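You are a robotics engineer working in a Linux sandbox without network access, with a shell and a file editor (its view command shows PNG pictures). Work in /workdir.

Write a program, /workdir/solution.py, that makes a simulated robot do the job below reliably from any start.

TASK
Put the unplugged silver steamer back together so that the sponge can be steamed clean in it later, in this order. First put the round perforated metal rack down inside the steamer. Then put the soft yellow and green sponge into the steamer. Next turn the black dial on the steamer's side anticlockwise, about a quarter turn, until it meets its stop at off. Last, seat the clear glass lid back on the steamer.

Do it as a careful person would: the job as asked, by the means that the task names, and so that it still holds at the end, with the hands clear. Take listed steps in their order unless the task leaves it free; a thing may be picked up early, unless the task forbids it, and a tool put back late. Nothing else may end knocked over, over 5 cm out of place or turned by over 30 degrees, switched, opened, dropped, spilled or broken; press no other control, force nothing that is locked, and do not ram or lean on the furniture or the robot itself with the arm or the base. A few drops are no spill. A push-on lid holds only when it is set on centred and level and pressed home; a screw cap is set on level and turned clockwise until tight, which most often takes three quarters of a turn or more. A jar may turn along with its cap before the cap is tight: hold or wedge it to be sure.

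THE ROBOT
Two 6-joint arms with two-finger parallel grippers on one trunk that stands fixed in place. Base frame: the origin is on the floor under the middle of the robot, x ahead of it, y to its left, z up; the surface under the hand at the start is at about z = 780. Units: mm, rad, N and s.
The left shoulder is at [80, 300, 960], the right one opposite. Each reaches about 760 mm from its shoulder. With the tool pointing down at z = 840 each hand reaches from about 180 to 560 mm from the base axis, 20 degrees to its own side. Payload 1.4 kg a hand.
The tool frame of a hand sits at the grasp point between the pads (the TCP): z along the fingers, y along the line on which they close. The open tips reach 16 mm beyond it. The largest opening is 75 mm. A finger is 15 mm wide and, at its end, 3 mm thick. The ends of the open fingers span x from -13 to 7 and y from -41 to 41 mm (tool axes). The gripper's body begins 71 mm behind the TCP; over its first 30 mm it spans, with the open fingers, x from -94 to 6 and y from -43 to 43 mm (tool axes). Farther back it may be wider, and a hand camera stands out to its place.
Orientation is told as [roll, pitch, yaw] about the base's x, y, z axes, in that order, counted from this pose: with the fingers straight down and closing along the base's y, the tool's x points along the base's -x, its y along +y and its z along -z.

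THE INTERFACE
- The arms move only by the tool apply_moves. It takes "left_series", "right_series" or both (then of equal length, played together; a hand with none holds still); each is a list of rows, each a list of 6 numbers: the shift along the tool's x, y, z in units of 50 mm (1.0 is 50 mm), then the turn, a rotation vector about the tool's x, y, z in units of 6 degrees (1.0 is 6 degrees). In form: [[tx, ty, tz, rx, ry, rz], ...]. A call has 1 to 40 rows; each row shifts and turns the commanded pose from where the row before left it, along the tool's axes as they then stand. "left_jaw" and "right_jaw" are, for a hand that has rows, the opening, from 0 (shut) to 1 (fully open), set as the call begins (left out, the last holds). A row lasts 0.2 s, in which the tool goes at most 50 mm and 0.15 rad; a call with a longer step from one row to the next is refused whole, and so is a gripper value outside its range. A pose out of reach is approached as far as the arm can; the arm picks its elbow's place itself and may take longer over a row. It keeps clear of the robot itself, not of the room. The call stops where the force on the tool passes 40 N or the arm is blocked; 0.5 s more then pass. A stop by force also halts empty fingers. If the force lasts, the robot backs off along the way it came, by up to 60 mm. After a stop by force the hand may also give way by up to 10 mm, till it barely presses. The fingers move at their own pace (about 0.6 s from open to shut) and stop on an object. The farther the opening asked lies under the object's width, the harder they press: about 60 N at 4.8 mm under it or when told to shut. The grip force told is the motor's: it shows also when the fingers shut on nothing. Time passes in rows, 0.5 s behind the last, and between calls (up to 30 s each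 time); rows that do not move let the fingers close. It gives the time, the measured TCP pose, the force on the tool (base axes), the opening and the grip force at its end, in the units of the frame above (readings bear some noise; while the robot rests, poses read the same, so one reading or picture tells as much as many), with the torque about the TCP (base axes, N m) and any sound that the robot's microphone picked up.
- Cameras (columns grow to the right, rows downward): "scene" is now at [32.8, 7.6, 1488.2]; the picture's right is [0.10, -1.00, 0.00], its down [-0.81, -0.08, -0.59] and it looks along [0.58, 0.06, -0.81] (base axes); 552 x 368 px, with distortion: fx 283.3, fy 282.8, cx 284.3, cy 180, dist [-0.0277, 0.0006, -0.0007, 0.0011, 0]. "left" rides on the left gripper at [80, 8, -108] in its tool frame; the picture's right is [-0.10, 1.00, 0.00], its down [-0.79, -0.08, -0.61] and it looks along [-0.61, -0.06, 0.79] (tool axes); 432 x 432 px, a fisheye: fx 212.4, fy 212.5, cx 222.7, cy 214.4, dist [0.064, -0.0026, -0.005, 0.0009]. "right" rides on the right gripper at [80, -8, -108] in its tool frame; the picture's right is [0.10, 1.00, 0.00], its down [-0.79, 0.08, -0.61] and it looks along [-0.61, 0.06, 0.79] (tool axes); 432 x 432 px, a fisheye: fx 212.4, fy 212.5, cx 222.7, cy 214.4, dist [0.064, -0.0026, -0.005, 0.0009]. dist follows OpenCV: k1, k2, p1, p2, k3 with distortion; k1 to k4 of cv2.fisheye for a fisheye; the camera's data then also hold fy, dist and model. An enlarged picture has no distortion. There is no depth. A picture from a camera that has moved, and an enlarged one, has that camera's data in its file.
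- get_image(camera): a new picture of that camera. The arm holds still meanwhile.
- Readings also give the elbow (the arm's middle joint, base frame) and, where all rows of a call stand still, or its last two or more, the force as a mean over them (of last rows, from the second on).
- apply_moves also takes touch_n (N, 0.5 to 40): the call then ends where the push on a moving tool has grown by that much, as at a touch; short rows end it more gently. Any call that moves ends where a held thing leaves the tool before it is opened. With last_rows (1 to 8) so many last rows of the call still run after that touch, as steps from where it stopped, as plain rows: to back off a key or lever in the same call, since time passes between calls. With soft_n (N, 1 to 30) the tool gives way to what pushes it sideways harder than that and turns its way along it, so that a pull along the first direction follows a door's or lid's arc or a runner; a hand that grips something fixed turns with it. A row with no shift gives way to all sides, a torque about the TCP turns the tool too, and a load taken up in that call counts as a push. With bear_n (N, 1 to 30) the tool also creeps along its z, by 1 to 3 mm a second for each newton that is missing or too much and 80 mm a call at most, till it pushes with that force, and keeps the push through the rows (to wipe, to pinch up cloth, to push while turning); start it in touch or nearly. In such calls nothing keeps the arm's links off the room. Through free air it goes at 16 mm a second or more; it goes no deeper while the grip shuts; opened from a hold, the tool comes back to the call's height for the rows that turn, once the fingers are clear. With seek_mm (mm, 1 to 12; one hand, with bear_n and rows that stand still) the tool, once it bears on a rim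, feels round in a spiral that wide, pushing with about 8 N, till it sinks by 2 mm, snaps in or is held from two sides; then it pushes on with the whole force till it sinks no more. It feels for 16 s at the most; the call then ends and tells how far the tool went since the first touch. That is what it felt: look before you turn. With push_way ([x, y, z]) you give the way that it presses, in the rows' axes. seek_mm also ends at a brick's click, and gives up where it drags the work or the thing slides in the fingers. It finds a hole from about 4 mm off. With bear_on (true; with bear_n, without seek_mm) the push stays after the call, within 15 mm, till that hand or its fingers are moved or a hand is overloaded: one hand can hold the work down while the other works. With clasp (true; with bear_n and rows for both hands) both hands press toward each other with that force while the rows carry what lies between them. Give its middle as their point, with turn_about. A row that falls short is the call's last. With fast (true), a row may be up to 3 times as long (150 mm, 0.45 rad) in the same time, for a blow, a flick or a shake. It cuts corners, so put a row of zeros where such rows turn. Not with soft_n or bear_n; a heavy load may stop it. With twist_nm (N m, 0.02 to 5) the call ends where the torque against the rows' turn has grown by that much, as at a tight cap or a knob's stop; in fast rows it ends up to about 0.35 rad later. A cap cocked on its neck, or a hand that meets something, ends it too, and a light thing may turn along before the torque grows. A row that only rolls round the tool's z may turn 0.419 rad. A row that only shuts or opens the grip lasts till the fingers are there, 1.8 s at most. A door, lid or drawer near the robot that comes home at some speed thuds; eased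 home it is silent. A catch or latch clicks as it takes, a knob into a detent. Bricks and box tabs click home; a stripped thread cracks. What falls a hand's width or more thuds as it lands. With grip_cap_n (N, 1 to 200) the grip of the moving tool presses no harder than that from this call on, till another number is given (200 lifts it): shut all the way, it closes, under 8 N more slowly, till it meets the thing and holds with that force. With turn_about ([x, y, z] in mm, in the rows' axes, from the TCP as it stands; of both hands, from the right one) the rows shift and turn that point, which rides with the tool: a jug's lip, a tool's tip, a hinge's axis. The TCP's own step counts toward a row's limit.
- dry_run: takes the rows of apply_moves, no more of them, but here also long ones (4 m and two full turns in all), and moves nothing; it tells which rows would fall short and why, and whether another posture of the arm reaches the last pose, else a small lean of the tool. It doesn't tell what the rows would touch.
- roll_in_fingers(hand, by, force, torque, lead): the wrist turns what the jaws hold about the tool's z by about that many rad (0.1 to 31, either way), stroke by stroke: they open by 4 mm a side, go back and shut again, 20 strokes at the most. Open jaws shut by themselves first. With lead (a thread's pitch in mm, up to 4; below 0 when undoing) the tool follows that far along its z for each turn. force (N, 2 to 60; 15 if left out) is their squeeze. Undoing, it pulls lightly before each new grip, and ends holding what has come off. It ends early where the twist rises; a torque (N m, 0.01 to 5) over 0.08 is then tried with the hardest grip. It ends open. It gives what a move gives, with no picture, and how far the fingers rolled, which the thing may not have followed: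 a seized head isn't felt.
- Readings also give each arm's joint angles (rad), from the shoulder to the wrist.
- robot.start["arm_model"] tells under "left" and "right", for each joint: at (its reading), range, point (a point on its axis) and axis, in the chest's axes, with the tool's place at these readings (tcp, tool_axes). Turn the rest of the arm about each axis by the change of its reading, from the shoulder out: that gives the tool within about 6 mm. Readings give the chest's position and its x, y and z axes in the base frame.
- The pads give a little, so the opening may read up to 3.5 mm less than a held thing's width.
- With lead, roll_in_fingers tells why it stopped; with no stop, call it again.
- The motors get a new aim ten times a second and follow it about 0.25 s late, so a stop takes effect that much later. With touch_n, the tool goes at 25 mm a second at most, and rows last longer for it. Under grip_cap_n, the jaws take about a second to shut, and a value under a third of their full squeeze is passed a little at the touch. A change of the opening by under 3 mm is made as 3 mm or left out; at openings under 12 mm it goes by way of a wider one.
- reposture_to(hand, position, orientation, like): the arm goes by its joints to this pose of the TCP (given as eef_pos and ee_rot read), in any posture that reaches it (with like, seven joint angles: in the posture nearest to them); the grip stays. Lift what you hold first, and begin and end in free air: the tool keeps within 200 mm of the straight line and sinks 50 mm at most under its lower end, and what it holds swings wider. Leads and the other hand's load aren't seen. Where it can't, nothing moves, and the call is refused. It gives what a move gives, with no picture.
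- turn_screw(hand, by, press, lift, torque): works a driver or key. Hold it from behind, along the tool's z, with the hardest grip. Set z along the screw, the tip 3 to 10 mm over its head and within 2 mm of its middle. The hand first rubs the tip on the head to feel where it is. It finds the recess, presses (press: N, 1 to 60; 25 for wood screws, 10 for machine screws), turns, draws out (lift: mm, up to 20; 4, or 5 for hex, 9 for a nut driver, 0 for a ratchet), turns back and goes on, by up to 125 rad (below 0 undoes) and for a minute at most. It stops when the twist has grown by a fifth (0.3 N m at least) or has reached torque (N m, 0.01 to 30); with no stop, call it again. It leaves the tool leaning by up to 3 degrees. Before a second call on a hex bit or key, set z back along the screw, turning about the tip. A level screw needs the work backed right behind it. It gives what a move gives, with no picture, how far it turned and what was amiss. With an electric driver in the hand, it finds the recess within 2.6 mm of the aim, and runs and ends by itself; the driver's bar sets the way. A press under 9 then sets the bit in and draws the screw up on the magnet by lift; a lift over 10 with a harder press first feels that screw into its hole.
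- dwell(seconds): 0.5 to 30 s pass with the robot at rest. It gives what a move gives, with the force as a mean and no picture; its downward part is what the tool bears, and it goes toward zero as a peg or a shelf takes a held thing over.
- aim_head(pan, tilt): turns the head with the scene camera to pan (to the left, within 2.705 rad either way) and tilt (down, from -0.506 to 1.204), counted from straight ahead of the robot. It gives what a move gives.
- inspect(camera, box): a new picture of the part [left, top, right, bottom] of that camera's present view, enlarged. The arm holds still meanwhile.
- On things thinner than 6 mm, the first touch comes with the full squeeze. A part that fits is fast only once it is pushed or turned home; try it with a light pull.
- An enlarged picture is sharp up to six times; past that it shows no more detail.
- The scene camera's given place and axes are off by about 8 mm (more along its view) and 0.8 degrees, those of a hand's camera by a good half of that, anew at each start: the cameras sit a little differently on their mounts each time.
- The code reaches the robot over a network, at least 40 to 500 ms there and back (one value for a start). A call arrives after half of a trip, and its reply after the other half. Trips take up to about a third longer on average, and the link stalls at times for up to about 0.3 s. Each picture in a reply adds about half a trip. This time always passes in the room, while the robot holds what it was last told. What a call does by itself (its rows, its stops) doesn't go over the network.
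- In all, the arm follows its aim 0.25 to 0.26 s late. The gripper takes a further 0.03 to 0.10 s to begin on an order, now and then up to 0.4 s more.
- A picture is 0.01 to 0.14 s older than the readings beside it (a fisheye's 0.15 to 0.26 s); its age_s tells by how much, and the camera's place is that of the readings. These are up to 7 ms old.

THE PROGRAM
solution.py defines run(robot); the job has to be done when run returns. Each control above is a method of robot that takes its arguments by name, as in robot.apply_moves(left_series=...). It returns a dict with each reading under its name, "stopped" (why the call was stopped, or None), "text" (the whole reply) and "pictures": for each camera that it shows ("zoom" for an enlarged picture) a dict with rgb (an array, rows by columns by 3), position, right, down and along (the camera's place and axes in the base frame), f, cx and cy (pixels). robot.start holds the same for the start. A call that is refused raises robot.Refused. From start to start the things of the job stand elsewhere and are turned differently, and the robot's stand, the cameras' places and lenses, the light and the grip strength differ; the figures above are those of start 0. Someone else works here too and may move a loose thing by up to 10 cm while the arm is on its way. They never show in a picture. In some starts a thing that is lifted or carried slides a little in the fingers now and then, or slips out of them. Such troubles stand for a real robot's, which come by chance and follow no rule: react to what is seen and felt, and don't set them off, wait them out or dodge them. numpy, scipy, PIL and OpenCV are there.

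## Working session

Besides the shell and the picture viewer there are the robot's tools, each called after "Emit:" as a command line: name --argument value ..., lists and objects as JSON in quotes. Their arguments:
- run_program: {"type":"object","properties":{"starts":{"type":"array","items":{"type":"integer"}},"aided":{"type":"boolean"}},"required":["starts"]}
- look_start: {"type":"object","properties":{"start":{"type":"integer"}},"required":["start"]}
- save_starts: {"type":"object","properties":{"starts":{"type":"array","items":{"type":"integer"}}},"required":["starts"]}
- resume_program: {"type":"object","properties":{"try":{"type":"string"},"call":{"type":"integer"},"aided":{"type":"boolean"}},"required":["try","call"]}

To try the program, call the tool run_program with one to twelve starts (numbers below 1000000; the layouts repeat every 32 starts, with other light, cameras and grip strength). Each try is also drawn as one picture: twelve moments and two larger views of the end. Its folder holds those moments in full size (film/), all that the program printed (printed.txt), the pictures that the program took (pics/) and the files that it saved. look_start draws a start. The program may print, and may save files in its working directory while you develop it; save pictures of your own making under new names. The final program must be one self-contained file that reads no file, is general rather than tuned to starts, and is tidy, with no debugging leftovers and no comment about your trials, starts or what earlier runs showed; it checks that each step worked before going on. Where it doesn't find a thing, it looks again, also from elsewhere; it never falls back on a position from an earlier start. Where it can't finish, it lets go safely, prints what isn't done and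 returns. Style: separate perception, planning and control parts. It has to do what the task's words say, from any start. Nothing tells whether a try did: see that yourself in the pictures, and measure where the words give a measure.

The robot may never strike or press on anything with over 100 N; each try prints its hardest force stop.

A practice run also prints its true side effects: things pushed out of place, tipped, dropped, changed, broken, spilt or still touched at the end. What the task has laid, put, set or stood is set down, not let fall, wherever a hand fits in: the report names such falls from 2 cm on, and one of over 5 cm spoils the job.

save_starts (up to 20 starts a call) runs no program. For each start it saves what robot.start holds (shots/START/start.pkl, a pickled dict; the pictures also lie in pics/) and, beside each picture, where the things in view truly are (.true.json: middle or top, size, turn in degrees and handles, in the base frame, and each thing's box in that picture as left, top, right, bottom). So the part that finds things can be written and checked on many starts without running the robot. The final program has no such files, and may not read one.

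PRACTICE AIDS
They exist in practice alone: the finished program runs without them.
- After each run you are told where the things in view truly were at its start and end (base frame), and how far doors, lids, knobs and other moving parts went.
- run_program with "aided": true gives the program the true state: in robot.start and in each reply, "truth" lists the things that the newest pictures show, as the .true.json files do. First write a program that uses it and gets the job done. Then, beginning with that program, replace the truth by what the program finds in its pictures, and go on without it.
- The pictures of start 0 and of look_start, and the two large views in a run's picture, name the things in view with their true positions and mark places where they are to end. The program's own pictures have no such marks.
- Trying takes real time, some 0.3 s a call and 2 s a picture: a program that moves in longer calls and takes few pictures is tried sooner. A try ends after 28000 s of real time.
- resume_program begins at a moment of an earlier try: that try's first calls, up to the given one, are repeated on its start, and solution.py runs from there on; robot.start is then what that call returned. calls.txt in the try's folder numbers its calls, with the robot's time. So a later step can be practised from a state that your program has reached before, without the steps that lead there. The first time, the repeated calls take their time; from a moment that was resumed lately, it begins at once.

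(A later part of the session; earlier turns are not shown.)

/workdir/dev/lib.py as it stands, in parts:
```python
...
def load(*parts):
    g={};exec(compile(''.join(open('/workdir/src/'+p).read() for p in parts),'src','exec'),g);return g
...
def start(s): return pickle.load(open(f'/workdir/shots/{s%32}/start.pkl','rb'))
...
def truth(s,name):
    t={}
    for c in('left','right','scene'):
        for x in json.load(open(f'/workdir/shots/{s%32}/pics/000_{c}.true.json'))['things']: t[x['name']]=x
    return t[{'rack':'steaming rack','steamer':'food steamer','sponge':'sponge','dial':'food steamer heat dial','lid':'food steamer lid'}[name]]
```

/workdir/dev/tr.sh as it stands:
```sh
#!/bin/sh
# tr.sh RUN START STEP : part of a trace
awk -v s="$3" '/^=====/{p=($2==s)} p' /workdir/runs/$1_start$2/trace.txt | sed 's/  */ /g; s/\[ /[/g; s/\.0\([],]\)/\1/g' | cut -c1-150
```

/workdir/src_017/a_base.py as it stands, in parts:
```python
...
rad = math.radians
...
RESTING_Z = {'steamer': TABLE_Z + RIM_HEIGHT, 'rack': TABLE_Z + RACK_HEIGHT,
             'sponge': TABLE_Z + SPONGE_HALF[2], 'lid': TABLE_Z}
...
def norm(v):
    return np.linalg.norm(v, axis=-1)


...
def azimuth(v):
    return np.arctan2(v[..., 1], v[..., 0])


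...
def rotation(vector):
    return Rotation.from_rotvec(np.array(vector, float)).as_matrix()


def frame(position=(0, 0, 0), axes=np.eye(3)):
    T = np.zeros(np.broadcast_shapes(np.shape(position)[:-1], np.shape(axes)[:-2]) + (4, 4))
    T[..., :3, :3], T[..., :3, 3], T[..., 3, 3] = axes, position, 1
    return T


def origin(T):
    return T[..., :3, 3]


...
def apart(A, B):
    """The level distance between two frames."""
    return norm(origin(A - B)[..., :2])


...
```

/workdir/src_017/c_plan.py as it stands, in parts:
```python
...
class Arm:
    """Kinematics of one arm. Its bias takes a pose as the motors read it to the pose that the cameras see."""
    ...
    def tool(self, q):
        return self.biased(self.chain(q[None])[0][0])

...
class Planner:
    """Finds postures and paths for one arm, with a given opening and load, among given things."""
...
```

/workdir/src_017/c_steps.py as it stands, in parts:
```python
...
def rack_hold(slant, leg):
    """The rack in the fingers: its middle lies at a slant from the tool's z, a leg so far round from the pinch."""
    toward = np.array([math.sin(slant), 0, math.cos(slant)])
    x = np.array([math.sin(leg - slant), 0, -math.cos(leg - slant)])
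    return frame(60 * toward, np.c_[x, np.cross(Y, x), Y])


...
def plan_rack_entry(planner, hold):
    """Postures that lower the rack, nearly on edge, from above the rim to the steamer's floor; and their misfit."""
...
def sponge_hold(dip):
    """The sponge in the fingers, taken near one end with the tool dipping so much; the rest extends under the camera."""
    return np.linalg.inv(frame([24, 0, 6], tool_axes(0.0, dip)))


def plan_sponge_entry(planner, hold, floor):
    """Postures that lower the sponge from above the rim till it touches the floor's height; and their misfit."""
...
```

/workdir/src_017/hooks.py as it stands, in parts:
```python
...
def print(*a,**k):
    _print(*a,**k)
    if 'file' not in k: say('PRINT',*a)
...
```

```bash
cd /workdir; dev/tr.sh 017 29 put_rack | cut -c1-220; cat dev/sv.py dev/lib.py dev/sm.py dev/ed.py
```

```text
===== put_rack
 14 fit steamer measure<find 0.57 [640.5 111. 1021.4] yaw 1 tilt 0.4 high 122 off [-1. -3. 1.] [0. 0. 1.]
 16 fit rack measure<find 0.98 [678.4 -130.1 840.1] yaw 7 tilt 0.0 high 178 off [0. 2. 0.] [0. 0. 7.]
 17 r go<stand_off_rack [639 -220 904][37 5 90] lag [2 0 1] 0.2 sag [0 0 0 0 0 0] F [0 0 0] op 40.0
 19 fit rack sight<stand_off_rack 0.50 [691.3 -135.6 843.6] yaw -114 tilt 1.5 high -14 off [13. -6. 4.] [-0. -1. -1.]
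 20 r stand_off_rack<pick_rack [641 -221 842][37 6 90] lag [-1 1 -2] 0.3 sag [0 0 0 0 0 0] F [-3 0 2] op 40.0
 legs_shown 0.22 yaw 7
 legs_shown 0.45 yaw 67
 23 r leave<pick_rack [631 -215 896][38 7 92] lag [0 0 6] 0.5 sag [0 0 0 0 0 0] F [4 0 -3] op 40.0
 24 r go<stand_off_rack [641 -220 905][37 6 90] lag [0 0 0] 0.3 sag [0 0 0 0 0 0] F [1 0 2] op 40.0
 26 fit rack sight<stand_off_rack 0.53 [678.8 -133.6 840.1] yaw -54 tilt 0.1 high -170 off [0. -4. 0.] [-0. 0. -0.]
 27 r stand_off_rack<pick_rack [640 -220 843][37 6 90] lag [0 0 -3] 0.3 sag [0 0 0 0 0 0] F [-4 1 2] op 40.0
 28 r settle<stand_off_rack [641 -220 839][37 6 90] lag [0 0 1] 0.3 sag [0 1 0 0 0 0] F [-3 0 3] op 40.0
 legs_shown 0.47 yaw 67
 legs_shown 0.16 yaw 7
 32 r pick_rack<put_rack [681 -191 840][37 5 90] lag [0 1 0] 0.3 sag [0 1 0 0 0 0] F [-5 0 3] op 40.0
 TRUE rack c [687, -143, 813] y 169.0 t 5
 33 r pick_rack<put_rack [681 -190 847][37 5 90] lag [-1 0 2] 0.6 sag [0 1 0 0 0 0] F [5 0 -1] op 2.6
 34 r jaw grip<pick_rack [681 -190 847][37 5 90] op 2.6
 TRUE rack c [683, -143, 839] y 169.0 t 7
 35 r lift<pick_rack [678 -190 874][37 7 92] lag [2 0 20] 2.6 sag [0 1 0 0 0 0] F [4 0 -5] op 2.6
 TRUE rack c [685, -142, 893] y 170.0 t 5
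 36 r lift<pick_rack [680 -190 928][37 5 90] lag [1 0 0] 0.2 sag [0 -1 0 -1 0 0] F [3 0 -4] op 2.6
 plan_rack_entry 31 [554.5 22.5 915.1] yaw 15 tilt 77.7 high -56 hold [49.1 0. 34.4]
 TRUE rack c [565, -6, 1131] y -151.0 t 78
 37 r go<lower_rack [546 2 1204][39 20 13] lag [4 2 -12] 1.1 sag [0 -1 0 -1 0 0] F [4 2 2] op 2.6
 TRUE rack c [569, -5, 1110] y -150.0 t 78
 39 r settle<lower_rack [552 4 1183][39 22 13] lag [-2 0 9] 1.3 sag [0 0 0 -1 0 0] F [7 3 5] op 2.6
 TRUE rack c [570, -2, 1119] y -150.0 t 78
 40 r settle<lower_rack [551 6 1193][40 21 13] lag [-1 -2 -1] 0.4 sag [0 -1 0 -1 0 0] F [8 4 5] op 2.6
 41 fit steamer sight<check_steamer 0.57 [659.5 103.4 1029.5] yaw 179 tilt 1.4 high 2 off [19. -8. 9.] [0. -1. -2.]
 42 fit rack measure<weigh 0.60 [542.7 31.3 1125.2] yaw 10 tilt 77.5 high -54 off [2. 1. -4.] [-1. 0. 1.]
 plan_rack_entry 29 [535.3 43.3 922.2] yaw 165 tilt 88.0 high 59 hold [51.7 -0.9 37.9]
 TRUE rack c [572, 36, 1127] y 166.0 t 99
 TRUE rack c [564, 53, 1139] y 153.0 t 91
 44 r lower_rack<put_rack [489 61 1098][-28 12 -178] lag [-3 -1 -1] 2.5 sag [0 -1 0 -1 0 0] F [-3 -4 -1] op 2.6
 TRUE rack c [562, 55, 1129] y 148.0 t 89
 45 r settle<lower_rack [487 61 1090][-29 11 179] lag [-1 -1 7] 1.0 sag [0 0 0 -1 1 0] F [4 6 -1] op 2.6
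 TRUE rack c [561, 54, 1134] y 150.0 t 89
 46 r settle<lower_rack [487 60 1094][-28 11 -180] lag [0 -1 3] 0.2 sag [0 -1 0 -1 2 0] F [2 4 0] op 2.6
 47 fit steamer sight<check_steamer 0.53 [632.8 112.3 1026.9] yaw -173 tilt 0.6 high 12 off [-8. 1. 7.] [0. -1. 7.]
 48 fit rack measure<weigh 0.55 [535.1 38.6 1135.3] yaw 155 tilt 89.2 high 61 off [2. -5. 3.] [0. 0. 3.]
 plan_rack_entry 27 [533.3 59.2 916.1] yaw 92 tilt 89.9 high 2 hold [55.4 2.3 41.4]
 TRUE rack c [615, 54, 1119] y -91.0 t 99
 TRUE rack c [572, 36, 1147] y -85.0 t 91
 50 r lower_rack<put_rack [538 19 1194][90 2 0] lag [-5 -1 -2] 1.9 sag [0 -1 0 -1 2 0] F [2 2 -2] op 2.6
 TRUE rack c [569, 34, 1103] y -84.0 t 90
 51 r lower_rack<put_rack [536 21 1150][93 4 1] lag [-1 0 5] 0.9 sag [0 -1 0 -1 0 0] F [-3 -1 -3] op 2.6
 TRUE rack c [567, 34, 1061] y -83.0 t 92
 52 r lower_rack<put_rack [532 25 1108][93 10 -1] lag [2 1 -10] 1.5 sag [0 -1 0 -1 0 -1] F [-6 -2 -2] op 2.6
 TRUE rack c [562, 50, 1058] y -74.0 t 98
 53 r lower_rack<put_rack [525 39 1098][96 10 -7] lag [11 -5 -57] 11.0 sag [0 -1 0 -1 0 0] F [-6 -4 6] op 2.6
 TRUE rack c [556, 65, 1049] y -68.0 t 99
 !! 54 stopped in row 14 (right hand): the arm was blocked; the commanded pose is now the measured one [('stops so far', 1), ('stopped in row 14 (righ
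 54 r lower_rack<put_rack [521 40 1083][98 10 -8] lag [0 0 1] 0.0 sag [0 0 0 0 0 0] F [-8 -2 -2] op 2.6
PRINT put_rack: the right arm fell short: stopped in row 14 (right hand): the arm was blocked; the commanded pose is now the measured one
 TRUE rack c [568, 50, 1084] y -89.0 t 88
 !! 55 None [('right hand out of reach, approached as far as the arm can', 'row 14 (row 14: the arm is stretched; short by 13.0 mm and 0.017 rad)'), (
 55 r leave<rest [539 24 1126][91 8 3] lag [0 0 0] 0.1 sag [0 0 0 0 0 0] F [1 0 -2] op 2.4
 TRUE rack c [561, 47, 1170] y -78.0 t 93
 !! 56 None [('stops so far', 1)]
 56 r leave<rest [529 15 1205][92 0 -3] lag [5 3 -13] 2.1 sag [0 0 0 0 0 0] F [9 2 2] op 2.4
 TRUE rack c [225, -621, 928] y 120.0 t 85
 !! 57 None [('stops so far', 1)]
 TRUE rack c [218, -619, 927] y 119.0 t 85
 !! 58 None [('stops so far', 1)]
 58 r go<rest [243 -627 995][-57 61 5] lag [-9 0 15] 2.9 sag [0 0 0 0 0 0] F [3 -4 1] op 2.4
 TRUE rack c [217, -619, 927] y 119.0 t 85
 60 fit steamer measure<find 0.57 [640.6 111. 1021.4] yaw -179 tilt 0.4 high 122 off [-1. -3. 1.] [-0. 1. -179.]
 62 fit rack measure<find 0.10 [802.4 392.7 839. ] yaw 8 tilt 2.9 high -72 off [4. -3. -1.] [-3. -1. 8.]
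 63 fit rack measure<find 0.05 [680. 400.1 844.5] yaw -13 tilt 0.5 high 49 off [-10. 4. 4.] [0. -0. -13.]
 64 fit rack measure<find 0.04 [360.4 12.1 822.2] yaw -28 tilt 3.8 high 179 off [12. 0. -18.] [-1. 4. -28.]
 !! 65 None [('stops so far', 1)]
 67 fit rack measure<find 0.06 [686.8 385.3 842.6] yaw -7 tilt 2.9 high 35 off [-3. -11. 3.] [2. -2. -7.]
 68 fit rack measure<find 0.08 [800.3 385.8 842.1] yaw 28 tilt 2.4 high 69 off [2. -10. 2.] [2. -1. 28.]
 69 fit rack measure<find 0.05 [686.5 15.9 848.3] yaw -21 tilt 3.8 high 137 off [3. 22. 8.] [2. 3. -21.]
 !! 70 None [('stops so far', 1)]
 72 fit rack measure<find 0.07 [673.5 403.2 814.8] yaw 1 tilt 3.7 high -167 off [-16. 7. -25.] [-1. 4. 1.]
 73 fit rack measure<find 0.09 [786.2 375.8 851.7] yaw 30 tilt 3.3 high 82 off [-6. -20. 12.] [3. -1. 30.]
 74 fit rack measure<find 0.07 [688.3 -13.4 846.4] yaw -30 tilt 0.4 high -67 off [4. -1. 6.] [-0. -0. -30.]
 plan_rack_entry 31 [554.6 22.5 915.1] yaw 15 tilt 77.7 high -56 hold [55.4 2.3 41.4]
 TRUE rack c [574, -6, 1138] y -154.0 t 76
 !! 75 None [('stops so far', 1)]
 TRUE rack c [574, -5, 1138] y -154.0 t 76
 !! 76 None [('stops so far', 1)]
 76 r go<lower_rack [543 -8 1207][42 19 15] lag [7 4 -8] 1.2 sag [0 0 0 0 0 0] F [-5 -3 -5] op 2.4
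 TRUE rack c [574, -5, 1138] y -153.0 t 76
 !! 77 None [('stops so far', 1)]
 TRUE rack c [578, -3, 1131] y -154.0 t 76
 !! 79 None [('stops so far', 1)]
 79 r settle<lower_rack [548 -5 1200][42 19 15] lag [2 1 -1] 0.6 sag [0 1 0 -1 1 0] F [-3 -2 -2] op 2.4
 80 fit steamer sight<check_steamer 0.60 [660.5 104. 1027.8] yaw 179 tilt 1.0 high -13 off [20. -7. 8.] [-0. -1. -2.]
 81 fit rack measure<weigh 0.59 [549.9 30.2 1139. ] yaw -20 tilt 75.6 high -52 off [14. 4. 9.] [9. -9. -1.]
 plan_rack_entry 30 [524.2 21.3 912.4] yaw -179 tilt 74.7 high 58 hold [41.4 -0.1 50.2]
 TRUE rack c [572, 0, 1113] y 163.0 t 94
 !! 82 None [('stops so far', 1)]
 TRUE rack c [555, 39, 1119] y 123.0 t 78
 !! 83 None [('stops so far', 1)]
 83 r lower_rack<put_rack [469 44 1093][-30 7 169] lag [2 -4 6] 3.8 sag [0 1 0 -1 1 0] F [-2 -1 -2] op 2.4
 TRUE rack c [555, 37, 1132] y 117.0 t 75
 !! 84 None [('stops so far', 1)]
 84 r settle<lower_rack [470 38 1109][-31 7 166] lag [1 2 -10] 0.7 sag [0 1 -1 1 1 -2] F [0 6 0] op 2.4
 TRUE rack c [558, 40, 1120] y 113.0 t 73
 !! 85 None [('stops so far', 1)]
 85 r settle<lower_rack [472 41 1098][-31 7 164] lag [-1 -1 1] 1.7 sag [0 2 0 1 0 -1] F [-2 -2 -1] op 2.4
 86 fit steamer sight<check_steamer 0.53 [634.1 111.2 1027.2] yaw -179 tilt 1.5 high 7 off [-7. 0. 7.] [0. -1. 1.]
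 87 fit rack measure<weigh 0.67 [533.1 25.8 1129.2] yaw -171 tilt 72.3 high 60 off [-1. 2. 2.] [-0. 0. -1.]
 plan_rack_entry 29 [541.1 14.8 914.1] yaw 156 tilt 82.0 high 59 hold [43.9 -1. 48.1]
 TRUE rack c [569, 33, 1122] y 124.0 t 80
 !! 88 None [('stops so far', 1)]
 88 r lower_rack<put_rack [492 40 1094][-32 10 170] lag [-2 -2 6] 2.5 sag [0 2 0 1 0 -1] F [0 1 0] op 2.4
 TRUE rack c [567, 25, 1088] y 122.0 t 82
 !! 89 None [('stops so far', 1)]
 89 r lower_rack<put_rack [488 37 1064][-31 15 172] lag [1 2 0] 1.2 sag [0 1 0 1 0 0] F [-2 -6 -2] op 2.4
 TRUE rack c [563, 23, 1031] y 100.0 t 83
 !! 90 None [('stops so far', 1)]
 90 r lower_rack<put_rack [482 39 1016][-32 24 172] lag [-1 1 0] 0.9 sag [0 1 -1 1 0 0] F [1 2 0] op 2.4
 TRUE rack c [566, 22, 1032] y 138.0 t 90
 !! 91 None [('stops so far', 1)]
 91 r lower_rack<put_rack [488 39 1015][-30 31 179] lag [-2 0 -44] 9.0 sag [0 1 -1 1 0 0] F [0 7 5] op 2.6
 TRUE rack c [546, 25, 1002] y 145.0 t 90
 !! 92 None [('stops so far', 1)]
 92 r lower_rack<put_rack [488 36 949][-35 29 178] lag [-4 11 -43] 8.5 sag [0 3 1 2 -6 1] F [-9 -10 11] op 2.6
 TRUE rack c [538, 31, 995] y 145.0 t 90
 !! 93 None [('stops so far', 1)]
 93 r lower_rack<put_rack [488 39 934][-35 29 177] lag [-3 8 -35] 8.1 sag [0 6 1 2 -12 -2] F [-8 -8 17] op 2.7
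 TRUE rack c [550, 10, 841] y 98.0 t 65
 !! 94 None [('stops so far', 1)]
 94 r jaw lower_rack<put_rack [467 39 816][-44 43 158] op 14.1
 TRUE rack c [549, 9, 835] y 94.0 t 59
 !! 95 None [('stops so far', 1)]
 95 r jaw lower_rack<put_rack [467 40 816][-44 44 158] op 28.1
 TRUE rack c [553, 4, 827] y 76.0 t 52
 !! 96 None [('stops so far', 1)]
 96 r leave<lower_rack [497 55 1020][-30 22 164] lag [-7 -17 80] 13.9 sag [0 6 1 2 -12 -2] F [0 3 0] op 28.1
 !! 97 None [('stops so far', 1)]
 !! 98 None [('stops so far', 1)]
 98 r go<rest [243 -630 1000][-56 60 6] lag [-9 3 10] 3.0 sag [0 0 0 0 0 0] F [2 -3 2] op 28.1
 !! 99 None [('stops so far', 1)]
 99 l go<look_inside [590 95 1051][10 58 149] lag [2 1 6] 1.0 sag [0 0 0 0 0 0] F [4 -3 2] op 0.0
 100 fit steamer sight<check_steamer 0.40 [651. 97.4 1035.3] yaw 179 tilt 4.9 high -36 off [10. -14. 15.] [-3. -4. -2.]
 rack_inside 0.02 [634.1 107.2 897.9] yaw -14 tilt 19.4 high -85 rel [-5.6 -13.8 -150.4]
PRINT put_rack: the rack is not to be seen in the steamer
 !! 103 None [('stops so far', 1)]
 103 l go<rest [235 626 1008][61 60 -1] lag [-1 0 2] 0.6 sag [0 0 0 0 0 0] F [2 3 2] op 0.0
 105 fit steamer measure<find 0.58 [640.6 111. 1021.3] yaw 1 tilt 0.4 high 123 off [-1. -3. 1.] [0. 0. 1.]
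 107 fit rack measure<find 0.09 [806.4 393.9 837. ] yaw -23 tilt 2.7 high -48 off [8. -2. -3.] [-2. -2. -23.]
 108 fit rack measure<find 0.06 [697.9 390.4 836.3] yaw -25 tilt 1.0 high 132 off [8. -6. -4.] [1. 1. -25.]
 109 fit rack measure<find 0.05 [683.7 271.4 840.7] yaw 7 tilt 4.6 high 178 off [12. 7. 1.] [0. 5. 7.]
 !! 110 None [('stops so far', 1)]
 112 fit rack measure<find 0.08 [801.1 402.3 843.1] yaw -14 tilt 2.1 high -33 off [3. 6. 3.] [-1. -2. -14.]
 113 fit rack measure<find 0.05 [699. 392.2 837. ] yaw -27 tilt 1.0 high -152 off [9. -4. -3.] [-1. 1. -27.]
 114 fit rack measure<find 0.05 [680. 0. 838.5] yaw 0 tilt 0.5 high -97 off [-4. 12. -1.] [-0. 0. 0.]
 !! 115 None [('stops so far', 1)]
 117 fit rack measure<find 0.06 [675.7 404.3 812.7] yaw 2 tilt 3.7 high -178 off [-14. 8. -27.] [-0. 4. 2.]
 118 fit rack measure<find 0.11 [809.4 377.3 851.1] yaw -23 tilt 2.6 high 108 off [17. -19. 11.] [2. 1. -23.]
 119 fit rack measure<find 0.05 [691.5 -15.2 844.6] yaw 29 tilt 0.9 high 106 off [7. -3. 5.] [1. 0. 29.]
 !! 120 None [('stops so far', 1)]
 120 l go<look_inside [589 95 1060][8 57 148] lag [3 1 -4] 0.8 sag [0 0 0 0 0 0] F [-6 4 -2] op 0.0
 121 fit steamer sight<check_steamer 0.39 [651.4 96.9 1034.8] yaw 179 tilt 5.2 high -35 off [11. -14. 15.] [-3. -4. -2.]
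 rack_inside 0.04 [637.6 91.3 897.7] yaw 6 tilt 59.5 high 140 rel [-22.9 -3.2 -137.5]
PRINT put_rack: the rack is not to be seen in the steamer
PRINT FAILED put_rack
 !! 124 None [('stops so far', 1)]
 124 l go<rest [234 628 1008][61 60 0] lag [-1 -1 2] 0.4 sag [0 0 0 0 0 0] F [2 2 -1] op 0.0
"""sv.py RUN(prefix or full) TAGSUBSTR [cols size] : show pictures with fits"""
from lib import *
globals().update(load('a_base.py','b_see.py','b_things.py'))
o=[]
for r in [x for p in sys.argv[1].split(',') for x in ([p] if 'start' in p else runs(p))]:
    for e,c in pics(r):
        if not any((t[1:]==str(e['n']) if t[0]=='#' else (t.rstrip('!') in e['tag'] and (t[-1]!='!' or e['control']=='inspect'))) for t in sys.argv[2].split(',')): continue
        v=View(c);v.camera=e['camera'];im=cv2.resize(gam(c['rgb'],.6),None,fx=2,fy=2,interpolation=cv2.INTER_CUBIC)
        for f in e.get("fits",[])[:1]: draw(v,f[2],SHAPES[f[0]].fine,im=im)
        o.append(('%s #%d %s'%(r[4:],e['n'],e['tag'][:30]),im))
sheet(o,*map(int,sys.argv[3:] or(4,420)));print(len(o))
import sys,pickle,json,glob,os,numpy as np,cv2
def load(*parts):
    g={};exec(compile(''.join(open('/workdir/src/'+p).read() for p in parts),'src','exec'),g);return g
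def pic(run,n):
    f=[f for f in glob.glob(f'/workdir/runs/{run}/pics/{n:03d}_*.png')][0]
    c=json.load(open(f[:-4]+'.json'));c['rgb']=cv2.imread(f)[...,::-1].copy();return c
def log(run): return pickle.load(open(f'/workdir/runs/{run}/log.pkl','rb'))
def start(s): return pickle.load(open(f'/workdir/shots/{s%32}/start.pkl','rb'))
def runs(p): return sorted((os.path.basename(r) for r in glob.glob(f'/workdir/runs/{p}_start*')),key=lambda r:int(r.split('start')[1]))
def sheet(ims,cols,size,out='/workdir/dev/v.png'):
    o=[]
    for t,i in ims:
        k=size/max(i.shape[:2]);i=cv2.resize(np.ascontiguousarray(i),None,fx=k,fy=k,interpolation=cv2.INTER_AREA if k<1 else cv2.INTER_CUBIC);cv2.putText(i,t,(3,12),0,.42,(255,255,0));o.append(i)
    H=max(i.shape[0] for i in o);W=max(i.shape[1] for i in o);S=np.zeros((H*((len(o)+cols-1)//cols),W*cols,3),'uint8')
    for k,i in enumerate(o): S[H*(k//cols):H*(k//cols)+i.shape[0],W*(k%cols):W*(k%cols)+i.shape[1]]=i
    cv2.imwrite(out,S[...,::-1])
def gam(i,g=.7): return (255*(i/255)**g).astype('uint8')
np.set_printoptions(precision=1,suppress=True,linewidth=200)
def pics(run,*tags):
    fs=[f for f in sorted(glob.glob(f'/workdir/runs/{run}/pics/*.png')) if not os.path.basename(f).startswith('000_')]
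    out=[]
    for e,f in zip(log(run),fs):
        if tags and e['tag'] not in tags: continue
        c=json.load(open(f[:-4]+'.json'));c['rgb']=cv2.imread(f)[...,::-1].copy();out.append((e,c))
    return out
def draw(view,T,outline,col=(255,255,0),im=None,k=2):
    if im is None: im=cv2.resize(gam(np.array(view.data['rgb'])),None,fx=k,fy=k,interpolation=cv2.INTER_CUBIC)
    P=outline[:,0]@T[:3,:3].T+T[:3,3]
    for u,v in view.project(P):
        if abs(u)<3000 and abs(v)<3000: cv2.circle(im,(int((u+.5)*k-.5),int((v+.5)*k-.5)),1,col,-1)
    return im
def truth(s,name):
    t={}
    for c in('left','right','scene'):
        for x in json.load(open(f'/workdir/shots/{s%32}/pics/000_{c}.true.json'))['things']: t[x['name']]=x
    return t[{'rack':'steaming rack','steamer':'food steamer','sponge':'sponge','dial':'food steamer heat dial','lid':'food steamer lid'}[name]]
"""sm.py RUN : one-glance summary of each start from the traces"""
from lib import *
import re
for r in runs(sys.argv[1]):
    L=open(f'/workdir/runs/{r}/trace.txt').read().split('\n');last={};first={};step='';ev=[];tl=[]
    for l in L:
        if l.startswith('====='): step=l.split()[1]
        m=re.match(r'\s+TRUE (\w+) c (\[.*?\])(.*)',l)
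        if m:
            c=np.array(eval(m[2]));rest=dict(zip(m[3].split()[::2],map(float,m[3].split()[1::2])));n=m[1];last[n]=(c,rest);first.setdefault(n,(c,rest))
        if l.startswith('PRINT'): ev.append(l[6:90])
        if '!!' in l and 'click' not in l: ev.append(re.sub(r'\s+',' ',l)[:110])
        m=re.match(r'\s+rack_inside (\S+) .* tilt (\S+)',l)
        if m: tl.append('%s/%.0f(%s)'%(m[1][1:],float(m[2]),'%.0f'%last['rack'][1]['t']))
    S=last['steamer'][0]
    def rel(n): return '%s %s t%s'%(n,(last[n][0]-S*[1,1,0]).astype(int).tolist(),last[n][1].get('t','')) if n in last else n+' ?'
    print(r[9:],'pot',first['steamer'][0][:2].astype(int),'moved %.0f'%np.linalg.norm(S-first['steamer'][0]),rel('rack'),*tl,rel('sponge'),'dial',last.get('dial',(0,{}))[1].get('n'),rel('lid'))
    for e in ev[:int(sys.argv[2]) if len(sys.argv)>2 else 8]: print('      ',e)
def sub(p,*pairs):
    p='/workdir/src/'+p;s=open(p).read()
    for a,b in pairs:
        if isinstance(a,tuple):
            i=s.index(a[0]);j=s.index(a[1],i) if a[1] else len(s);s=s[:i]+b+s[j:]
        else:
            assert a in s,(p,a);s=s.replace(a,b)
    open(p,'w').write(s)
```

```bash
cd /workdir/dev; cat k3.py; cat > k4.py <<'E'
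from lib import *
import time
globals().update(load('a_base.py','b_see.py','b_things.py','c_plan.py','c_steps.py'))
def tf(s,name):
    t=truth(s,name);c=np.array(t['centre'],float)
    if name=='sponge':
        k=np.array(t['corners'])[:,:2];e=k[1]-k[0];f=k[2]-k[1];yaw=azimuth(e if norm(e)>norm(f) else f)
    else: yaw=rad(t['yaw']+{'steamer':-90,'rack':17.2,'lid':0}[name])
    return frame([c[0],c[1],RESTING_Z[name]],rotation(Z*yaw))
if __name__=='__main__':
  for s in range(32):
    T={n:tf(s,n) for n in('steamer','rack','sponge','lid')}
    st=start(s);A={n:Arm(st,n) for n in('left','right')}
    d={n:norm((origin(T['steamer'])-A[n].points[1])[:2]) for n in A}
    o=[]
    for slant in(35,55):
        h=rack_hold(rad(slant),rad(25));P=Planner(A['right'],{'steamer':T['steamer']},3,('rack',h));p,m=plan_rack_entry(P,h);R=A['right'].tool(p[-1])@h
        o.append('%3.0f/%3.0f'%(m,apart(R,T['steamer'])))
    h=sponge_hold(rad(70));P=Planner(A['right'],{'steamer':T['steamer']},68,('sponge',h));p,m=plan_sponge_entry(P,h,900);R=A['right'].tool(p[-1])@h
    print(s,*[str(origin(T[n])[:2].astype(int)) for n in T],'R%.0f L%.0f'%(d['right'],d['left']),*o,'sp %.0f/%.0f'%(m,apart(R,T['steamer'])),flush=True)
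E
python k4.py
```

```text
from lib import *
import time
globals().update(load('a_base.py','b_see.py','b_things.py','c_plan.py','c_steps.py','d_hand.py','hooks.py'))
what=sys.argv[1]
for s in map(int,sys.argv[2:]) if sys.argv[2:] else range(32):
    t=time.time();R,L=Arm(start(s),'right'),Arm(start(s),'left');th={n:truth_frame(n,truth(s,n)) for n in RESTING_Z};pot=th['steamer'];only={'steamer':pot}
    print(s,'r%d'%norm((origin(pot)-R.points[1])[:2]),end=' ')
    if what=='rack':
        for sl in(25,35,45,55):
            h=rack_hold(rad(sl),rad(25));p,m=plan_rack_entry(Planner(R,only,3,('rack',h)),h);T=R.tool(p[-1])@h
            print('| %d: %.0f gap %.0f t%.0f h%.0f'%(sl,m,origin(T)[2]-80*np.sin(tilt(T))-835,np.degrees(tilt(T)),np.degrees(azimuth(-axis(T,2)))),end=' ')
        if 0:P=Planner(R,th,40,without='rack');T,h,q=plan_rack_grasp(P,th['rack'],rad(40));Tq=R.tool(q)
        if 0:print('| grasp',describe(Tq),'leg %.0f gap %.0f'%(np.degrees(math.atan2(h[0,0],-h[2,0]))+40,P.gaps(q[None])[1].min()),end=' ')
    if what=='dial':
        d=pot@DIAL;print('dial',(origin(d)+axis(d,2)*120).round(),'az %.0f'%np.degrees(azimuth(-axis(d,2))),end=' ')
        for A in(R,L):
            a,b,m=plan_dial(Planner(A,{'steamer':pot,'lid':th['lid']},20),d,0,rad(100));print('| %.0f'%m,*(['['+describe(A.tool(q)).split('][')[1] for q in(b[0],b[5],b[-1])] if m<35 else []),end=' ')
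    print('%.1fs'%(time.time()-t))
0 [607  17] [ 671 -267] [ 418 -193] [428 296] R615 L598   6/  7   6/  3 sp 15/27
1 [415 -40] [ 475 -319] [ 307 -412] [475 238] R424 L477   3/  4   5/  7 sp 14/29
2 [648 -15] [ 653 -278] [ 390 -214] [419 298] R635 L649  27/103   7/  9 sp 19/27
3 [503   0] [ 512 -278] [ 310 -330] [479 284] R518 L519   3/  4   5/  7 sp 12/64
4 [553 -50] [ 578 -312] [ 312 -297] [487 233] R547 L588   3/  4   5/  7 sp 14/31
5 [489  51] [ 626 -222] [ 434 -249] [386 353] R539 L479   3/  4   5/  8 sp 14/31
6 [492 -13] [ 502 -279] [ 319 -213] [488 299] R502 L517   3/  4   5/  7 sp 10/63
7 [420 -73] [ 547 -332] [ 352 -373] [405 206] R424 L505   3/  4   5/  7 sp 14/29
8 [468 -57] [ 575 -337] [ 418 -398] [408 250] R471 L527   3/  4   5/  7 sp 10/65
9 [530  38] [ 581 -235] [ 323 -331] [411 318] R563 L521   4/  5   5/  7 sp 14/29
10 [526 -24] [ 620 -304] [ 333 -280] [443 293] R524 L551   3/  4   5/  7 sp 13/66
11 [581 -26] [ 672 -274] [ 364 -299] [525 295] R571 L598   4/  5   6/  6 sp 14/29
12 [594 -11] [ 643 -277] [ 442 -279] [438 294] R590 L601   5/  6   6/  6 sp 14/29
13 [445 -47] [ 597 -358] [ 321 -351] [374 239] R458 L504   3/  4   5/  6 sp 10/65
14 [591  -8] [ 623 -272] [ 351 -219] [460 304] R589 L597   5/  6   6/  6 sp 14/29
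15 [587  40] [ 628 -262] [ 406 -247] [411 327] R610 L570   5/  7   6/  5 sp 15/27
16 [603  50] [ 626 -234] [ 340 -209] [394 334] R629 L580  26/ 67   7/  5 sp 18/26
17 [607  11] [ 662 -306] [ 509 -347] [494 290] R612 L601   5/  7   6/  4 sp 15/27
18 [603  50] [ 628 -223] [ 422 -299] [372 300] R629 L580  30/143   7/  5 sp 18/26
19 [589 -69] [ 645 -337] [ 474 -373] [398 248] R559 L629   4/  5   6/  6 sp 14/29
20 [591  44] [ 633 -245] [ 483 -219] [424 334] R616 L571   6/  7   6/  4 sp 15/27
21 [603   0] [ 611 -284] [ 355 -220] [355 227] R603 L603   5/  6   6/  5 sp 14/28
22 [549  -9] [ 604 -294] [ 336 -316] [442 296] R552 L562   4/  4   5/  7 sp 14/29
23 [626  26] [ 616 -226] [ 374 -233] [416 350] R636 L611  28/128   7/  8 sp 19/27
24 [567 -51] [ 615 -326] [ 410 -355] [546 261] R559 L600   4/  4   5/  7 sp 14/31
25 [503   0] [ 527 -284] [ 304 -359] [260 238] R532 L519   3/  4   5/  7 sp 12/65
26 [486 -21] [ 640 -270] [ 492 -278] [372 294] R493 L517   3/  2   5/  7 sp 10/64
27 [553  50] [ 572 -214] [ 354 -217] [479 351] R588 L535   4/  5   6/  6 sp 14/29
28 [500 -27] [ 574 -294] [ 280 -190] [546 304] R512 L532   3/  4   5/  7 sp 10/63
29 [653 100] [ 689 -141] [ 484 -241] [424 396] R699 L607  26/127  30/146 sp 23/149
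30 [653   0] [ 694 -281] [ 481 -225] [427 286] R647 L647  27/128   9/ 17 sp 21/28
31 [565  51] [ 615 -231] [ 376 -314] [406 343] R599 L545   5/  6   6/  5 sp 14/29
```

```bash
cd /workdir; for s in 5 13 28 7 25; do echo "== $s"; dev/tr.sh 017 $s put_sponge | grep -A14 'plan_sponge_entry' | tail -22 | grep -v 'fit steamer' | cut -c1-170 | tail -15; grep -i -h 'fall\|fell' runs/017_start$s/*.txt | grep -v trace | head -2 | cut -c1-200; done
```

```text
== 5
 143 fit sponge lower_sponge<put_sponge 0.36 [472.5 22.7 1069.9] yaw 31 tilt 45.3 high 14 off [4. 0. -10.] [-11. -3. -8.]
 plan_sponge_entry 4 [476.6 43.8 934.7] yaw 23 tilt 30.9 high 21
 TRUE sponge c [476, 46, 1097]
 144 r lower_sponge<put_sponge [483 36 1127][44 41 22] lag [-2 2 -3] 0.6 sag [0 0 0 0 0 0] F [4 3 3] op 32.3
 TRUE sponge c [474, 44, 1045]
 145 r lower_sponge<put_sponge [484 40 1073][45 49 22] lag [2 1 12] 1.9 sag [0 0 1 0 0 0] F [3 2 2] op 32.3
 TRUE sponge c [481, 48, 1004]
 146 r lower_sponge<put_sponge [490 45 1029][45 52 21] lag [-1 -1 -5] 1.4 sag [0 -1 0 -1 0 0] F [0 0 -1] op 32.3
 TRUE sponge c [481, 48, 943]
 147 r lower_sponge<put_sponge [492 47 966][47 57 22] lag [0 0 -2] 0.5 sag [0 -1 0 0 0 0] F [1 0 2] op 32.3
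 TRUE sponge c [495, 56, 911]
 148 r jaw lower_sponge<put_sponge [492 47 966][47 57 23] op 68.3
 149 r leave<lower_sponge [479 36 1143][44 40 21] lag [2 2 -18] 2.4 sag [0 -1 0 0 0 0] F [-4 -3 -3] op 68.3
 150 r go<look_inside [445 49 1060][2 64 -161] lag [-1 2 5] 0.8 sag [0 0 0 0 0 0] F [-3 -6 -4] op 0.0
 sponge_inside 1.98
== 13
 88 fit sponge lower_sponge<put_sponge 0.33 [429.2 -61.5 1089. ] yaw -7 tilt 49.4 high 11 off [6. -4. -6.] [4. -10. 1.]
 plan_sponge_entry 5 [428.4 -56.6 935.2] yaw 16 tilt 32.8 high 17
 TRUE sponge c [424, -52, 1090]
 89 r lower_sponge<put_sponge [440 -53 1112][20 54 3] lag [1 -1 3] 0.7 sag [0 0 0 0 0 0] F [-4 -3 -6] op 35.5
 TRUE sponge c [424, -54, 1053]
 90 r lower_sponge<put_sponge [441 -55 1075][19 56 3] lag [1 1 0] 0.3 sag [0 0 0 0 0 0] F [7 6 6] op 35.5
 TRUE sponge c [425, -54, 994]
 91 r lower_sponge<put_sponge [442 -53 1015][18 58 2] lag [1 0 -1] 0.5 sag [0 0 0 0 0 0] F [4 4 2] op 35.5
 TRUE sponge c [428, -53, 936]
 92 r lower_sponge<put_sponge [446 -52 956][17 61 1] lag [-1 0 -2] 0.3 sag [0 0 -1 0 0 0] F [0 0 2] op 35.5
 TRUE sponge c [440, -48, 911]
 93 r jaw lower_sponge<put_sponge [446 -52 955][17 61 1] op 67.7
 94 r leave<lower_sponge [443 -56 1116][19 53 3] lag [-2 1 -2] 0.4 sag [0 0 -1 0 0 0] F [-3 -3 -2] op 67.7
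 95 r go<look_inside [406 -41 1074][-13 69 -171] lag [1 1 2] 0.6 sag [0 0 0 0 0 0] F [3 2 1] op 0.0
 sponge_inside 2.14
turn_dial: the right arm fell short: stopped in row 3 (right hand): the arm was blocked (forearm on something outside); the commanded pose is now the measured one
turn_dial: the right arm fell short: stopped in row 34 (right hand): the held thing left the tool; the commanded pose is now the measured one
== 28
 plan_sponge_entry 5 [469. -31.1 935.5] yaw 22 tilt 32.7 high 21
 TRUE sponge c [474, -37, 1095]
 90 r lower_sponge<put_sponge [484 -26 1117][17 48 -1] lag [-2 -2 -2] 0.9 sag [0 0 0 0 0 0] F [-2 -3 -3] op 32.6
 TRUE sponge c [471, -39, 1055]
 91 r lower_sponge<put_sponge [484 -29 1074][13 54 -5] lag [2 2 0] 0.5 sag [0 0 1 0 0 0] F [3 2 2] op 32.6
 TRUE sponge c [474, -38, 999]
 92 r lower_sponge<put_sponge [487 -27 1016][11 57 -7] lag [1 2 -3] 0.3 sag [0 0 0 0 0 0] F [3 2 2] op 32.6
 TRUE sponge c [474, -38, 930]
 93 r lower_sponge<put_sponge [489 -25 943][7 62 -11] lag [1 1 9] 0.6 sag [0 0 0 0 0 0] F [4 3 2] op 32.6
 TRUE sponge c [477, -36, 940]
 94 r settle<lower_sponge [491 -24 954][7 61 -10] lag [-1 0 -3] 0.3 sag [0 0 0 0 0 0] F [-2 -2 -2] op 32.6
 TRUE sponge c [491, -32, 911]
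 95 r jaw lower_sponge<put_sponge [492 -24 954][8 61 -10] op 67.7
 96 r leave<lower_sponge [480 -29 1122][16 48 -2] lag [2 1 -7] 0.8 sag [0 0 0 0 0 0] F [0 0 -1] op 67.7
 97 r go<look_inside [451 -18 1072][-8 66 -166] lag [1 2 -1] 0.4 sag [0 0 0 0 0 0] F [2 3 2] op 0.0
== 7
 96 fit sponge lower_sponge<put_sponge 0.50 [426.4 -64.9 1083.6] yaw 3 tilt 34.5 high 6 off [9. 8. -16.] [-4. 5. -7.]
 plan_sponge_entry 3 [423.4 -74.7 930.4] yaw -15 tilt 23.3 high -12
 TRUE sponge c [408, -82, 1109]
 97 r lower_sponge<put_sponge [430 -88 1127][10 57 21] lag [-2 0 -3] 0.3 sag [0 0 0 0 -1 0] F [5 4 6] op 35.8
 TRUE sponge c [406, -83, 1065]
 98 r lower_sponge<put_sponge [428 -87 1083][9 61 19] lag [2 0 2] 0.6 sag [0 -1 1 0 0 0] F [5 2 3] op 35.8
 TRUE sponge c [409, -83, 1009]
 99 r lower_sponge<put_sponge [431 -86 1027][7 62 17] lag [0 0 -2] 0.4 sag [0 -1 1 0 0 0] F [5 2 2] op 35.8
 TRUE sponge c [409, -83, 945]
 100 r lower_sponge<put_sponge [433 -85 962][5 65 14] lag [1 1 2] 0.3 sag [0 0 1 0 0 0] F [-1 -1 0] op 35.8
 TRUE sponge c [419, -88, 911]
 101 r jaw lower_sponge<put_sponge [433 -85 961][5 65 15] op 67.8
 102 r leave<lower_sponge [430 -88 1123][11 58 20] lag [-2 0 1] 0.5 sag [0 0 1 0 0 0] F [-4 -3 -5] op 67.8
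 103 r go<look_inside [393 -61 1077][-14 68 -171] lag [-1 0 0] 0.6 sag [0 0 0 0 0 0] F [3 4 1] op 0.0
 sponge_inside 2.19
== 25
 plan_sponge_entry 5 [480.8 -16.2 935.6] yaw 23 tilt 32.9 high 25
 TRUE sponge c [482, -9, 1087]
 94 r lower_sponge<put_sponge [494 -10 1108][32 47 8] lag [-3 -3 6] 0.4 sag [0 0 0 0 0 0] F [8 5 4] op 34.7
 TRUE sponge c [478, -10, 1055]
 95 r lower_sponge<put_sponge [492 -10 1075][32 52 8] lag [3 0 -1] 0.4 sag [0 0 0 0 0 0] F [2 2 2] op 34.7
 TRUE sponge c [482, -12, 994]
 96 r lower_sponge<put_sponge [497 -10 1012][31 58 7] lag [0 1 0] 0.2 sag [0 0 0 0 0 0] F [-6 -3 -3] op 34.7
 TRUE sponge c [484, -10, 937]
 97 r lower_sponge<put_sponge [499 -6 954][31 61 6] lag [1 -1 -3] 0.9 sag [0 0 0 0 0 0] F [-9 -6 -2] op 34.7
 TRUE sponge c [483, -11, 934]
 98 r settle<lower_sponge [500 -8 951][31 62 6] lag [0 1 0] 0.2 sag [0 0 0 0 0 0] F [-4 -2 -1] op 34.7
 TRUE sponge c [492, -5, 911]
 99 r jaw lower_sponge<put_sponge [499 -8 951][31 62 6] op 67.9
 100 r leave<lower_sponge [493 -16 1122][32 46 8] lag [-2 3 -7] 1.1 sag [0 0 0 0 0 0] F [7 3 4] op 67.9
 101 r go<look_inside [458 0 1063][-5 65 -164] lag [2 2 5] 0.9 sag [0 0 0 0 0 0] F [-2 -4 -3] op 0.0
turn_dial: the left arm fell short: stopped in row 1 (left hand): the held thing left the tool; the commanded pose is now the measured one
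put_lid: the left arm fell short: stopped in row 6 (left hand): the held thing left the tool; the commanded pose is now the measured one
```

```bash
cd /workdir; dev/tr.sh 017 13 turn_dial | cut -c1-260; ls runs/017_start13; grep -l "has been moved" runs/*/trace.txt
```

```text
===== turn_dial
 102 fit steamer measure<find 0.59 [443.2 -51.1 1021.1] yaw -52 tilt 1.1 high 67 off [-1. 3. 1.] [1. 0. -82.]
 plan_dial 17
 plan_dial 32
 103 r go<read_dial [341 72 887][-37 46 9] lag [4 3 0] 0.7 sag [0 0 0 0 0 0] F [-3 -7 -1] op 24.1
 dial_turn 0.59 turn -9
 plan_dial 17
 106 r go<twist [337 83 862][-20 10 -78] lag [2 2 7] 1.5 sag [0 0 0 0 0 0] F [0 6 -2] op 24.1
 109 fit dial sight<twist 0.50 [367.7 48.2 837.8] yaw -143 tilt 89.2 high -53 off [-5. 8. 6.] [-9. 14. -1.]
 plan_dial 22
 110 r twist<turn_dial [342 75 834][-18 2 -78] lag [2 -1 0] 0.7 sag [0 0 0 0 0 0] F [0 -4 2] op 24.1
 112 fit dial sight<twist 0.49 [370.6 38.7 830.6] yaw -143 tilt 90.7 high -53 off [-2. -1. -1.] [1. -3. -1.]
 plan_dial 22
 113 r twist<turn_dial [343 62 829][-18 1 -80] lag [3 3 5] 1.5 sag [0 0 0 0 0 0] F [-1 5 -3] op 24.1
 114 r settle<twist [349 67 835][-18 1 -77] lag [-3 -2 -1] 1.6 sag [0 0 -1 0 0 0] F [-2 2 -2] op 24.1
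 115 r settle<twist [346 65 843][-18 1 -79] lag [0 0 -9] 0.2 sag [0 0 0 0 0 0] F [0 -3 1] op 24.1
 116 r settle<twist [345 66 829][-18 1 -78] lag [1 -1 5] 0.6 sag [0 1 0 0 0 0] F [0 -1 2] op 24.1
 !! 117 stopped in row 3 (right hand): the arm was blocked (forearm on something outside); the commanded pose is now the measured one [('the right for
 117 r twist<turn_dial [346 62 821][-18 1 -78] lag [0 0 0] 0.1 sag [0 0 0 0 0 0] F [0 10 -3] op 24.1
PRINT turn_dial: the right arm fell short: stopped in row 3 (right hand): the arm was blocked (forearm on something outside); the commanded pose is no
 !! 118 None [('stops so far', 1)]
 118 r jaw recover<attempt [346 62 821][-18 1 -78] op 24.1
 !! 119 None [('stops so far', 1)]
 119 r leave<rest [342 73 861][-18 4 -70] lag [0 2 3] 1.1 sag [0 0 0 0 0 0] F [0 7 -1] op 24.1
 !! 120 None [('stops so far', 1)]
 120 r go<rest [233 -626 1012][-62 60 0] lag [0 -1 -2] 0.6 sag [0 0 0 0 0 0] F [2 -1 0] op 24.1
 122 fit steamer measure<find 0.59 [443.4 -51.1 1020.8] yaw -52 tilt 1.1 high 66 off [-1. 3. 1.] [1. 0. -82.]
 plan_dial 17
 plan_dial 32
 !! 123 None [('stops so far', 1)]
 123 r go<read_dial [341 73 888][-37 46 9] lag [4 2 0] 1.0 sag [0 0 0 0 0 0] F [-1 -4 0] op 24.1
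 dial_turn 0.59 turn -9
 plan_dial 17
 !! 126 None [('stops so far', 1)]
 126 r go<twist [338 82 864][-20 10 -77] lag [1 3 5] 1.5 sag [0 0 0 0 0 0] F [1 -3 0] op 24.1
 129 fit dial sight<twist 0.46 [366.4 48.4 837.1] yaw -144 tilt 90.2 high -54 off [-7. 9. 5.] [-5. 6. -2.]
 plan_dial 21
 !! 130 None [('stops so far', 1)]
 130 r twist<turn_dial [347 77 837][-17 4 -78] lag [1 -1 -4] 0.4 sag [0 0 0 0 0 0] F [0 -5 2] op 24.1
 !! 131 None [('stops so far', 1)]
 131 r settle<twist [347 75 831][-17 3 -78] lag [0 1 3] 0.2 sag [0 0 0 0 0 0] F [2 -10 3] op 24.1
 !! 132 None [('stops so far', 1)]
 132 r settle<twist [348 77 835][-17 3 -77] lag [-1 0 -2] 0.4 sag [0 0 0 0 0 0] F [-1 1 -1] op 24.1
 134 fit dial sight<twist 0.54 [375.1 38.4 831.5] yaw -143 tilt 90.4 high -53 off [2. -2. -0.] [-4. 5. -0.]
 plan_dial 22
 !! 135 None [('stops so far', 1)]
 135 r twist<turn_dial [344 64 829][-18 1 -79] lag [1 1 4] 0.3 sag [0 0 0 0 0 0] F [-1 6 -4] op 24.1
 !! 136 None [('stops so far', 1)]
 136 r settle<twist [346 65 835][-18 1 -78] lag [-1 0 -1] 0.1 sag [0 0 0 0 0 0] F [-1 8 -5] op 24.1
 TRUE dial c [375, 44, 832] n 119.1
 !! 137 None [('stops so far', 1)]
 137 r twist<turn_dial [356 50 839][-20 1 -77] lag [1 -1 -5] 1.4 sag [0 0 0 0 0 0] F [0 -11 2] op 24.1
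 !! 138 None [('stops so far', 1)]
 138 r settle<twist [357 48 837][-20 0 -80] lag [0 1 -3] 2.1 sag [0 1 0 0 1 -1] F [0 -4 1] op 24.1
 TRUE dial c [375, 44, 832] n 118.6
 !! 139 None [('stops so far', 1)]
 139 r jaw grip<twist [357 48 837][-20 -1 -81] op 20.4
PRINT turn_dial: the fingers missed the dial's bar
 TRUE dial c [375, 44, 832] n 118.5
 !! 140 None [('stops so far', 1)]
 140 r jaw recover<attempt [358 49 838][-20 -1 -80] op 24.1
 TRUE dial c [375, 44, 832] n 118.4
 !! 141 None [('the right forearm leant on something, up to 7 N', ''), ('stops so far', 1)]
 141 r leave<rest [343 74 860][-17 4 -69] lag [-2 2 4] 1.5 sag [0 1 0 0 1 -1] F [0 4 -2] op 24.1
 !! 142 None [('stops so far', 1)]
 142 r go<rest [233 -626 1011][-62 61 -1] lag [1 -1 -1] 0.8 sag [0 0 0 0 0 0] F [0 0 -1] op 24.1
 144 fit steamer measure<find 0.58 [443.2 -51.1 1021. ] yaw -52 tilt 1.1 high 68 off [-1. 3. 1.] [1. -0. 8.]
 plan_dial 17
 plan_dial 32
 !! 145 None [('stops so far', 1)]
 145 r go<read_dial [341 72 887][-38 46 8] lag [4 3 0] 1.1 sag [0 0 0 0 0 0] F [-2 -7 -1] op 24.1
 dial_turn 0.59 turn -8
 plan_dial 17
 !! 148 None [('stops so far', 1)]
 148 r go<twist [338 82 869][-20 10 -79] lag [2 3 0] 1.5 sag [0 0 0 0 0 0] F [0 -8 2] op 24.1
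 151 fit dial sight<twist 0.49 [366.5 48.1 837.5] yaw -144 tilt 89.5 high -54 off [-6. 8. 6.] [-7. 9. -1.]
 plan_dial 21
 !! 152 None [('stops so far', 1)]
 152 r twist<turn_dial [344 76 837][-18 3 -79] lag [1 -1 -2] 0.2 sag [0 0 0 0 0 0] F [1 -7 3] op 24.1
 !! 153 None [('stops so far', 1)]
 153 r settle<twist [344 72 824][-18 3 -80] lag [1 3 11] 1.0 sag [0 0 0 0 0 0] F [-2 10 -5] op 24.1
 !! 154 None [('stops so far', 1)]
 154 r settle<twist [346 77 843][-18 2 -78] lag [-1 -2 -9] 0.8 sag [0 -1 -1 0 0 0] F [0 4 -2] op 24.1
 !! 155 None [('stops so far', 1)]
 155 r settle<twist [345 75 838][-18 2 -79] lag [0 0 -3] 0.3 sag [0 0 0 0 0 0] F [1 -7 2] op 24.1
 157 fit dial sight<twist 0.50 [372.6 38.3 830.9] yaw -143 tilt 90.6 high -53 off [-0. -2. -1.] [1. -3. -0.]
 plan_dial 21
 !! 158 None [('stops so far', 1)]
 158 r twist<turn_dial [345 65 838][-18 3 -79] lag [1 0 -5] 0.3 sag [0 0 0 0 0 0] F [1 1 0] op 24.1
 !! 159 None [('stops so far', 1)]
 159 r settle<twist [346 65 834][-18 3 -79] lag [0 0 -1] 0.7 sag [0 1 0 -1 0 0] F [0 -4 2] op 24.1
 !! 160 None [('stops so far', 1)]
 160 r twist<turn_dial [356 50 833][-20 3 -79] lag [1 -1 1] 0.5 sag [0 1 0 -1 0 0] F [0 -3 1] op 24.1
 TRUE dial c [375, 44, 832] n 115.2
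 !! 161 None [('stops so far', 1)]
 161 r jaw grip<twist [356 50 832][-20 2 -79] op 9.6
 TRUE rack c [445, -49, 865] y 164.0 t 0
 TRUE steamer c [443, -48, 900] y -141.0 t 0
 TRUE sponge c [438, -49, 911]
 TRUE dial c [371, 42, 832] n 210.0
 !! 162 stopped in row 34 (right hand): the held thing left the tool; the commanded pose is now the measured one [('heard', 'click, click'), ('stops s
 162 r twist<turn_dial [344 54 829][-35 39 168] lag [0 0 0] 0.1 sag [0 0 0 0 0 0] F [0 1 0] op 0.0
PRINT turn_dial: the right arm fell short: stopped in row 34 (right hand): the held thing left the tool; the commanded pose is now the measured one
PRINT FAILED turn_dial
 !! 163 None [('stops so far', 1)]
 163 r jaw recover<run [344 54 829][-35 39 167] op 24.1
 !! 164 None [('stops so far', 1)]
 164 r leave<rest [334 80 875][-27 44 -174] lag [-1 2 3] 1.5 sag [0 0 0 0 0 0] F [2 12 -2] op 24.1
 !! 165 None [('stops so far', 1)]
 !! 166 None [('stops so far', 1)]
 166 r go<rest [237 -625 1011][-61 60 1] lag [-3 -2 -1] 0.7 sag [0 0 0 0 0 0] F [2 -1 1] op 24.1
calls.txt
film
film.png
log.pkl
pics
printed.txt
solution.py
trace.txt
```

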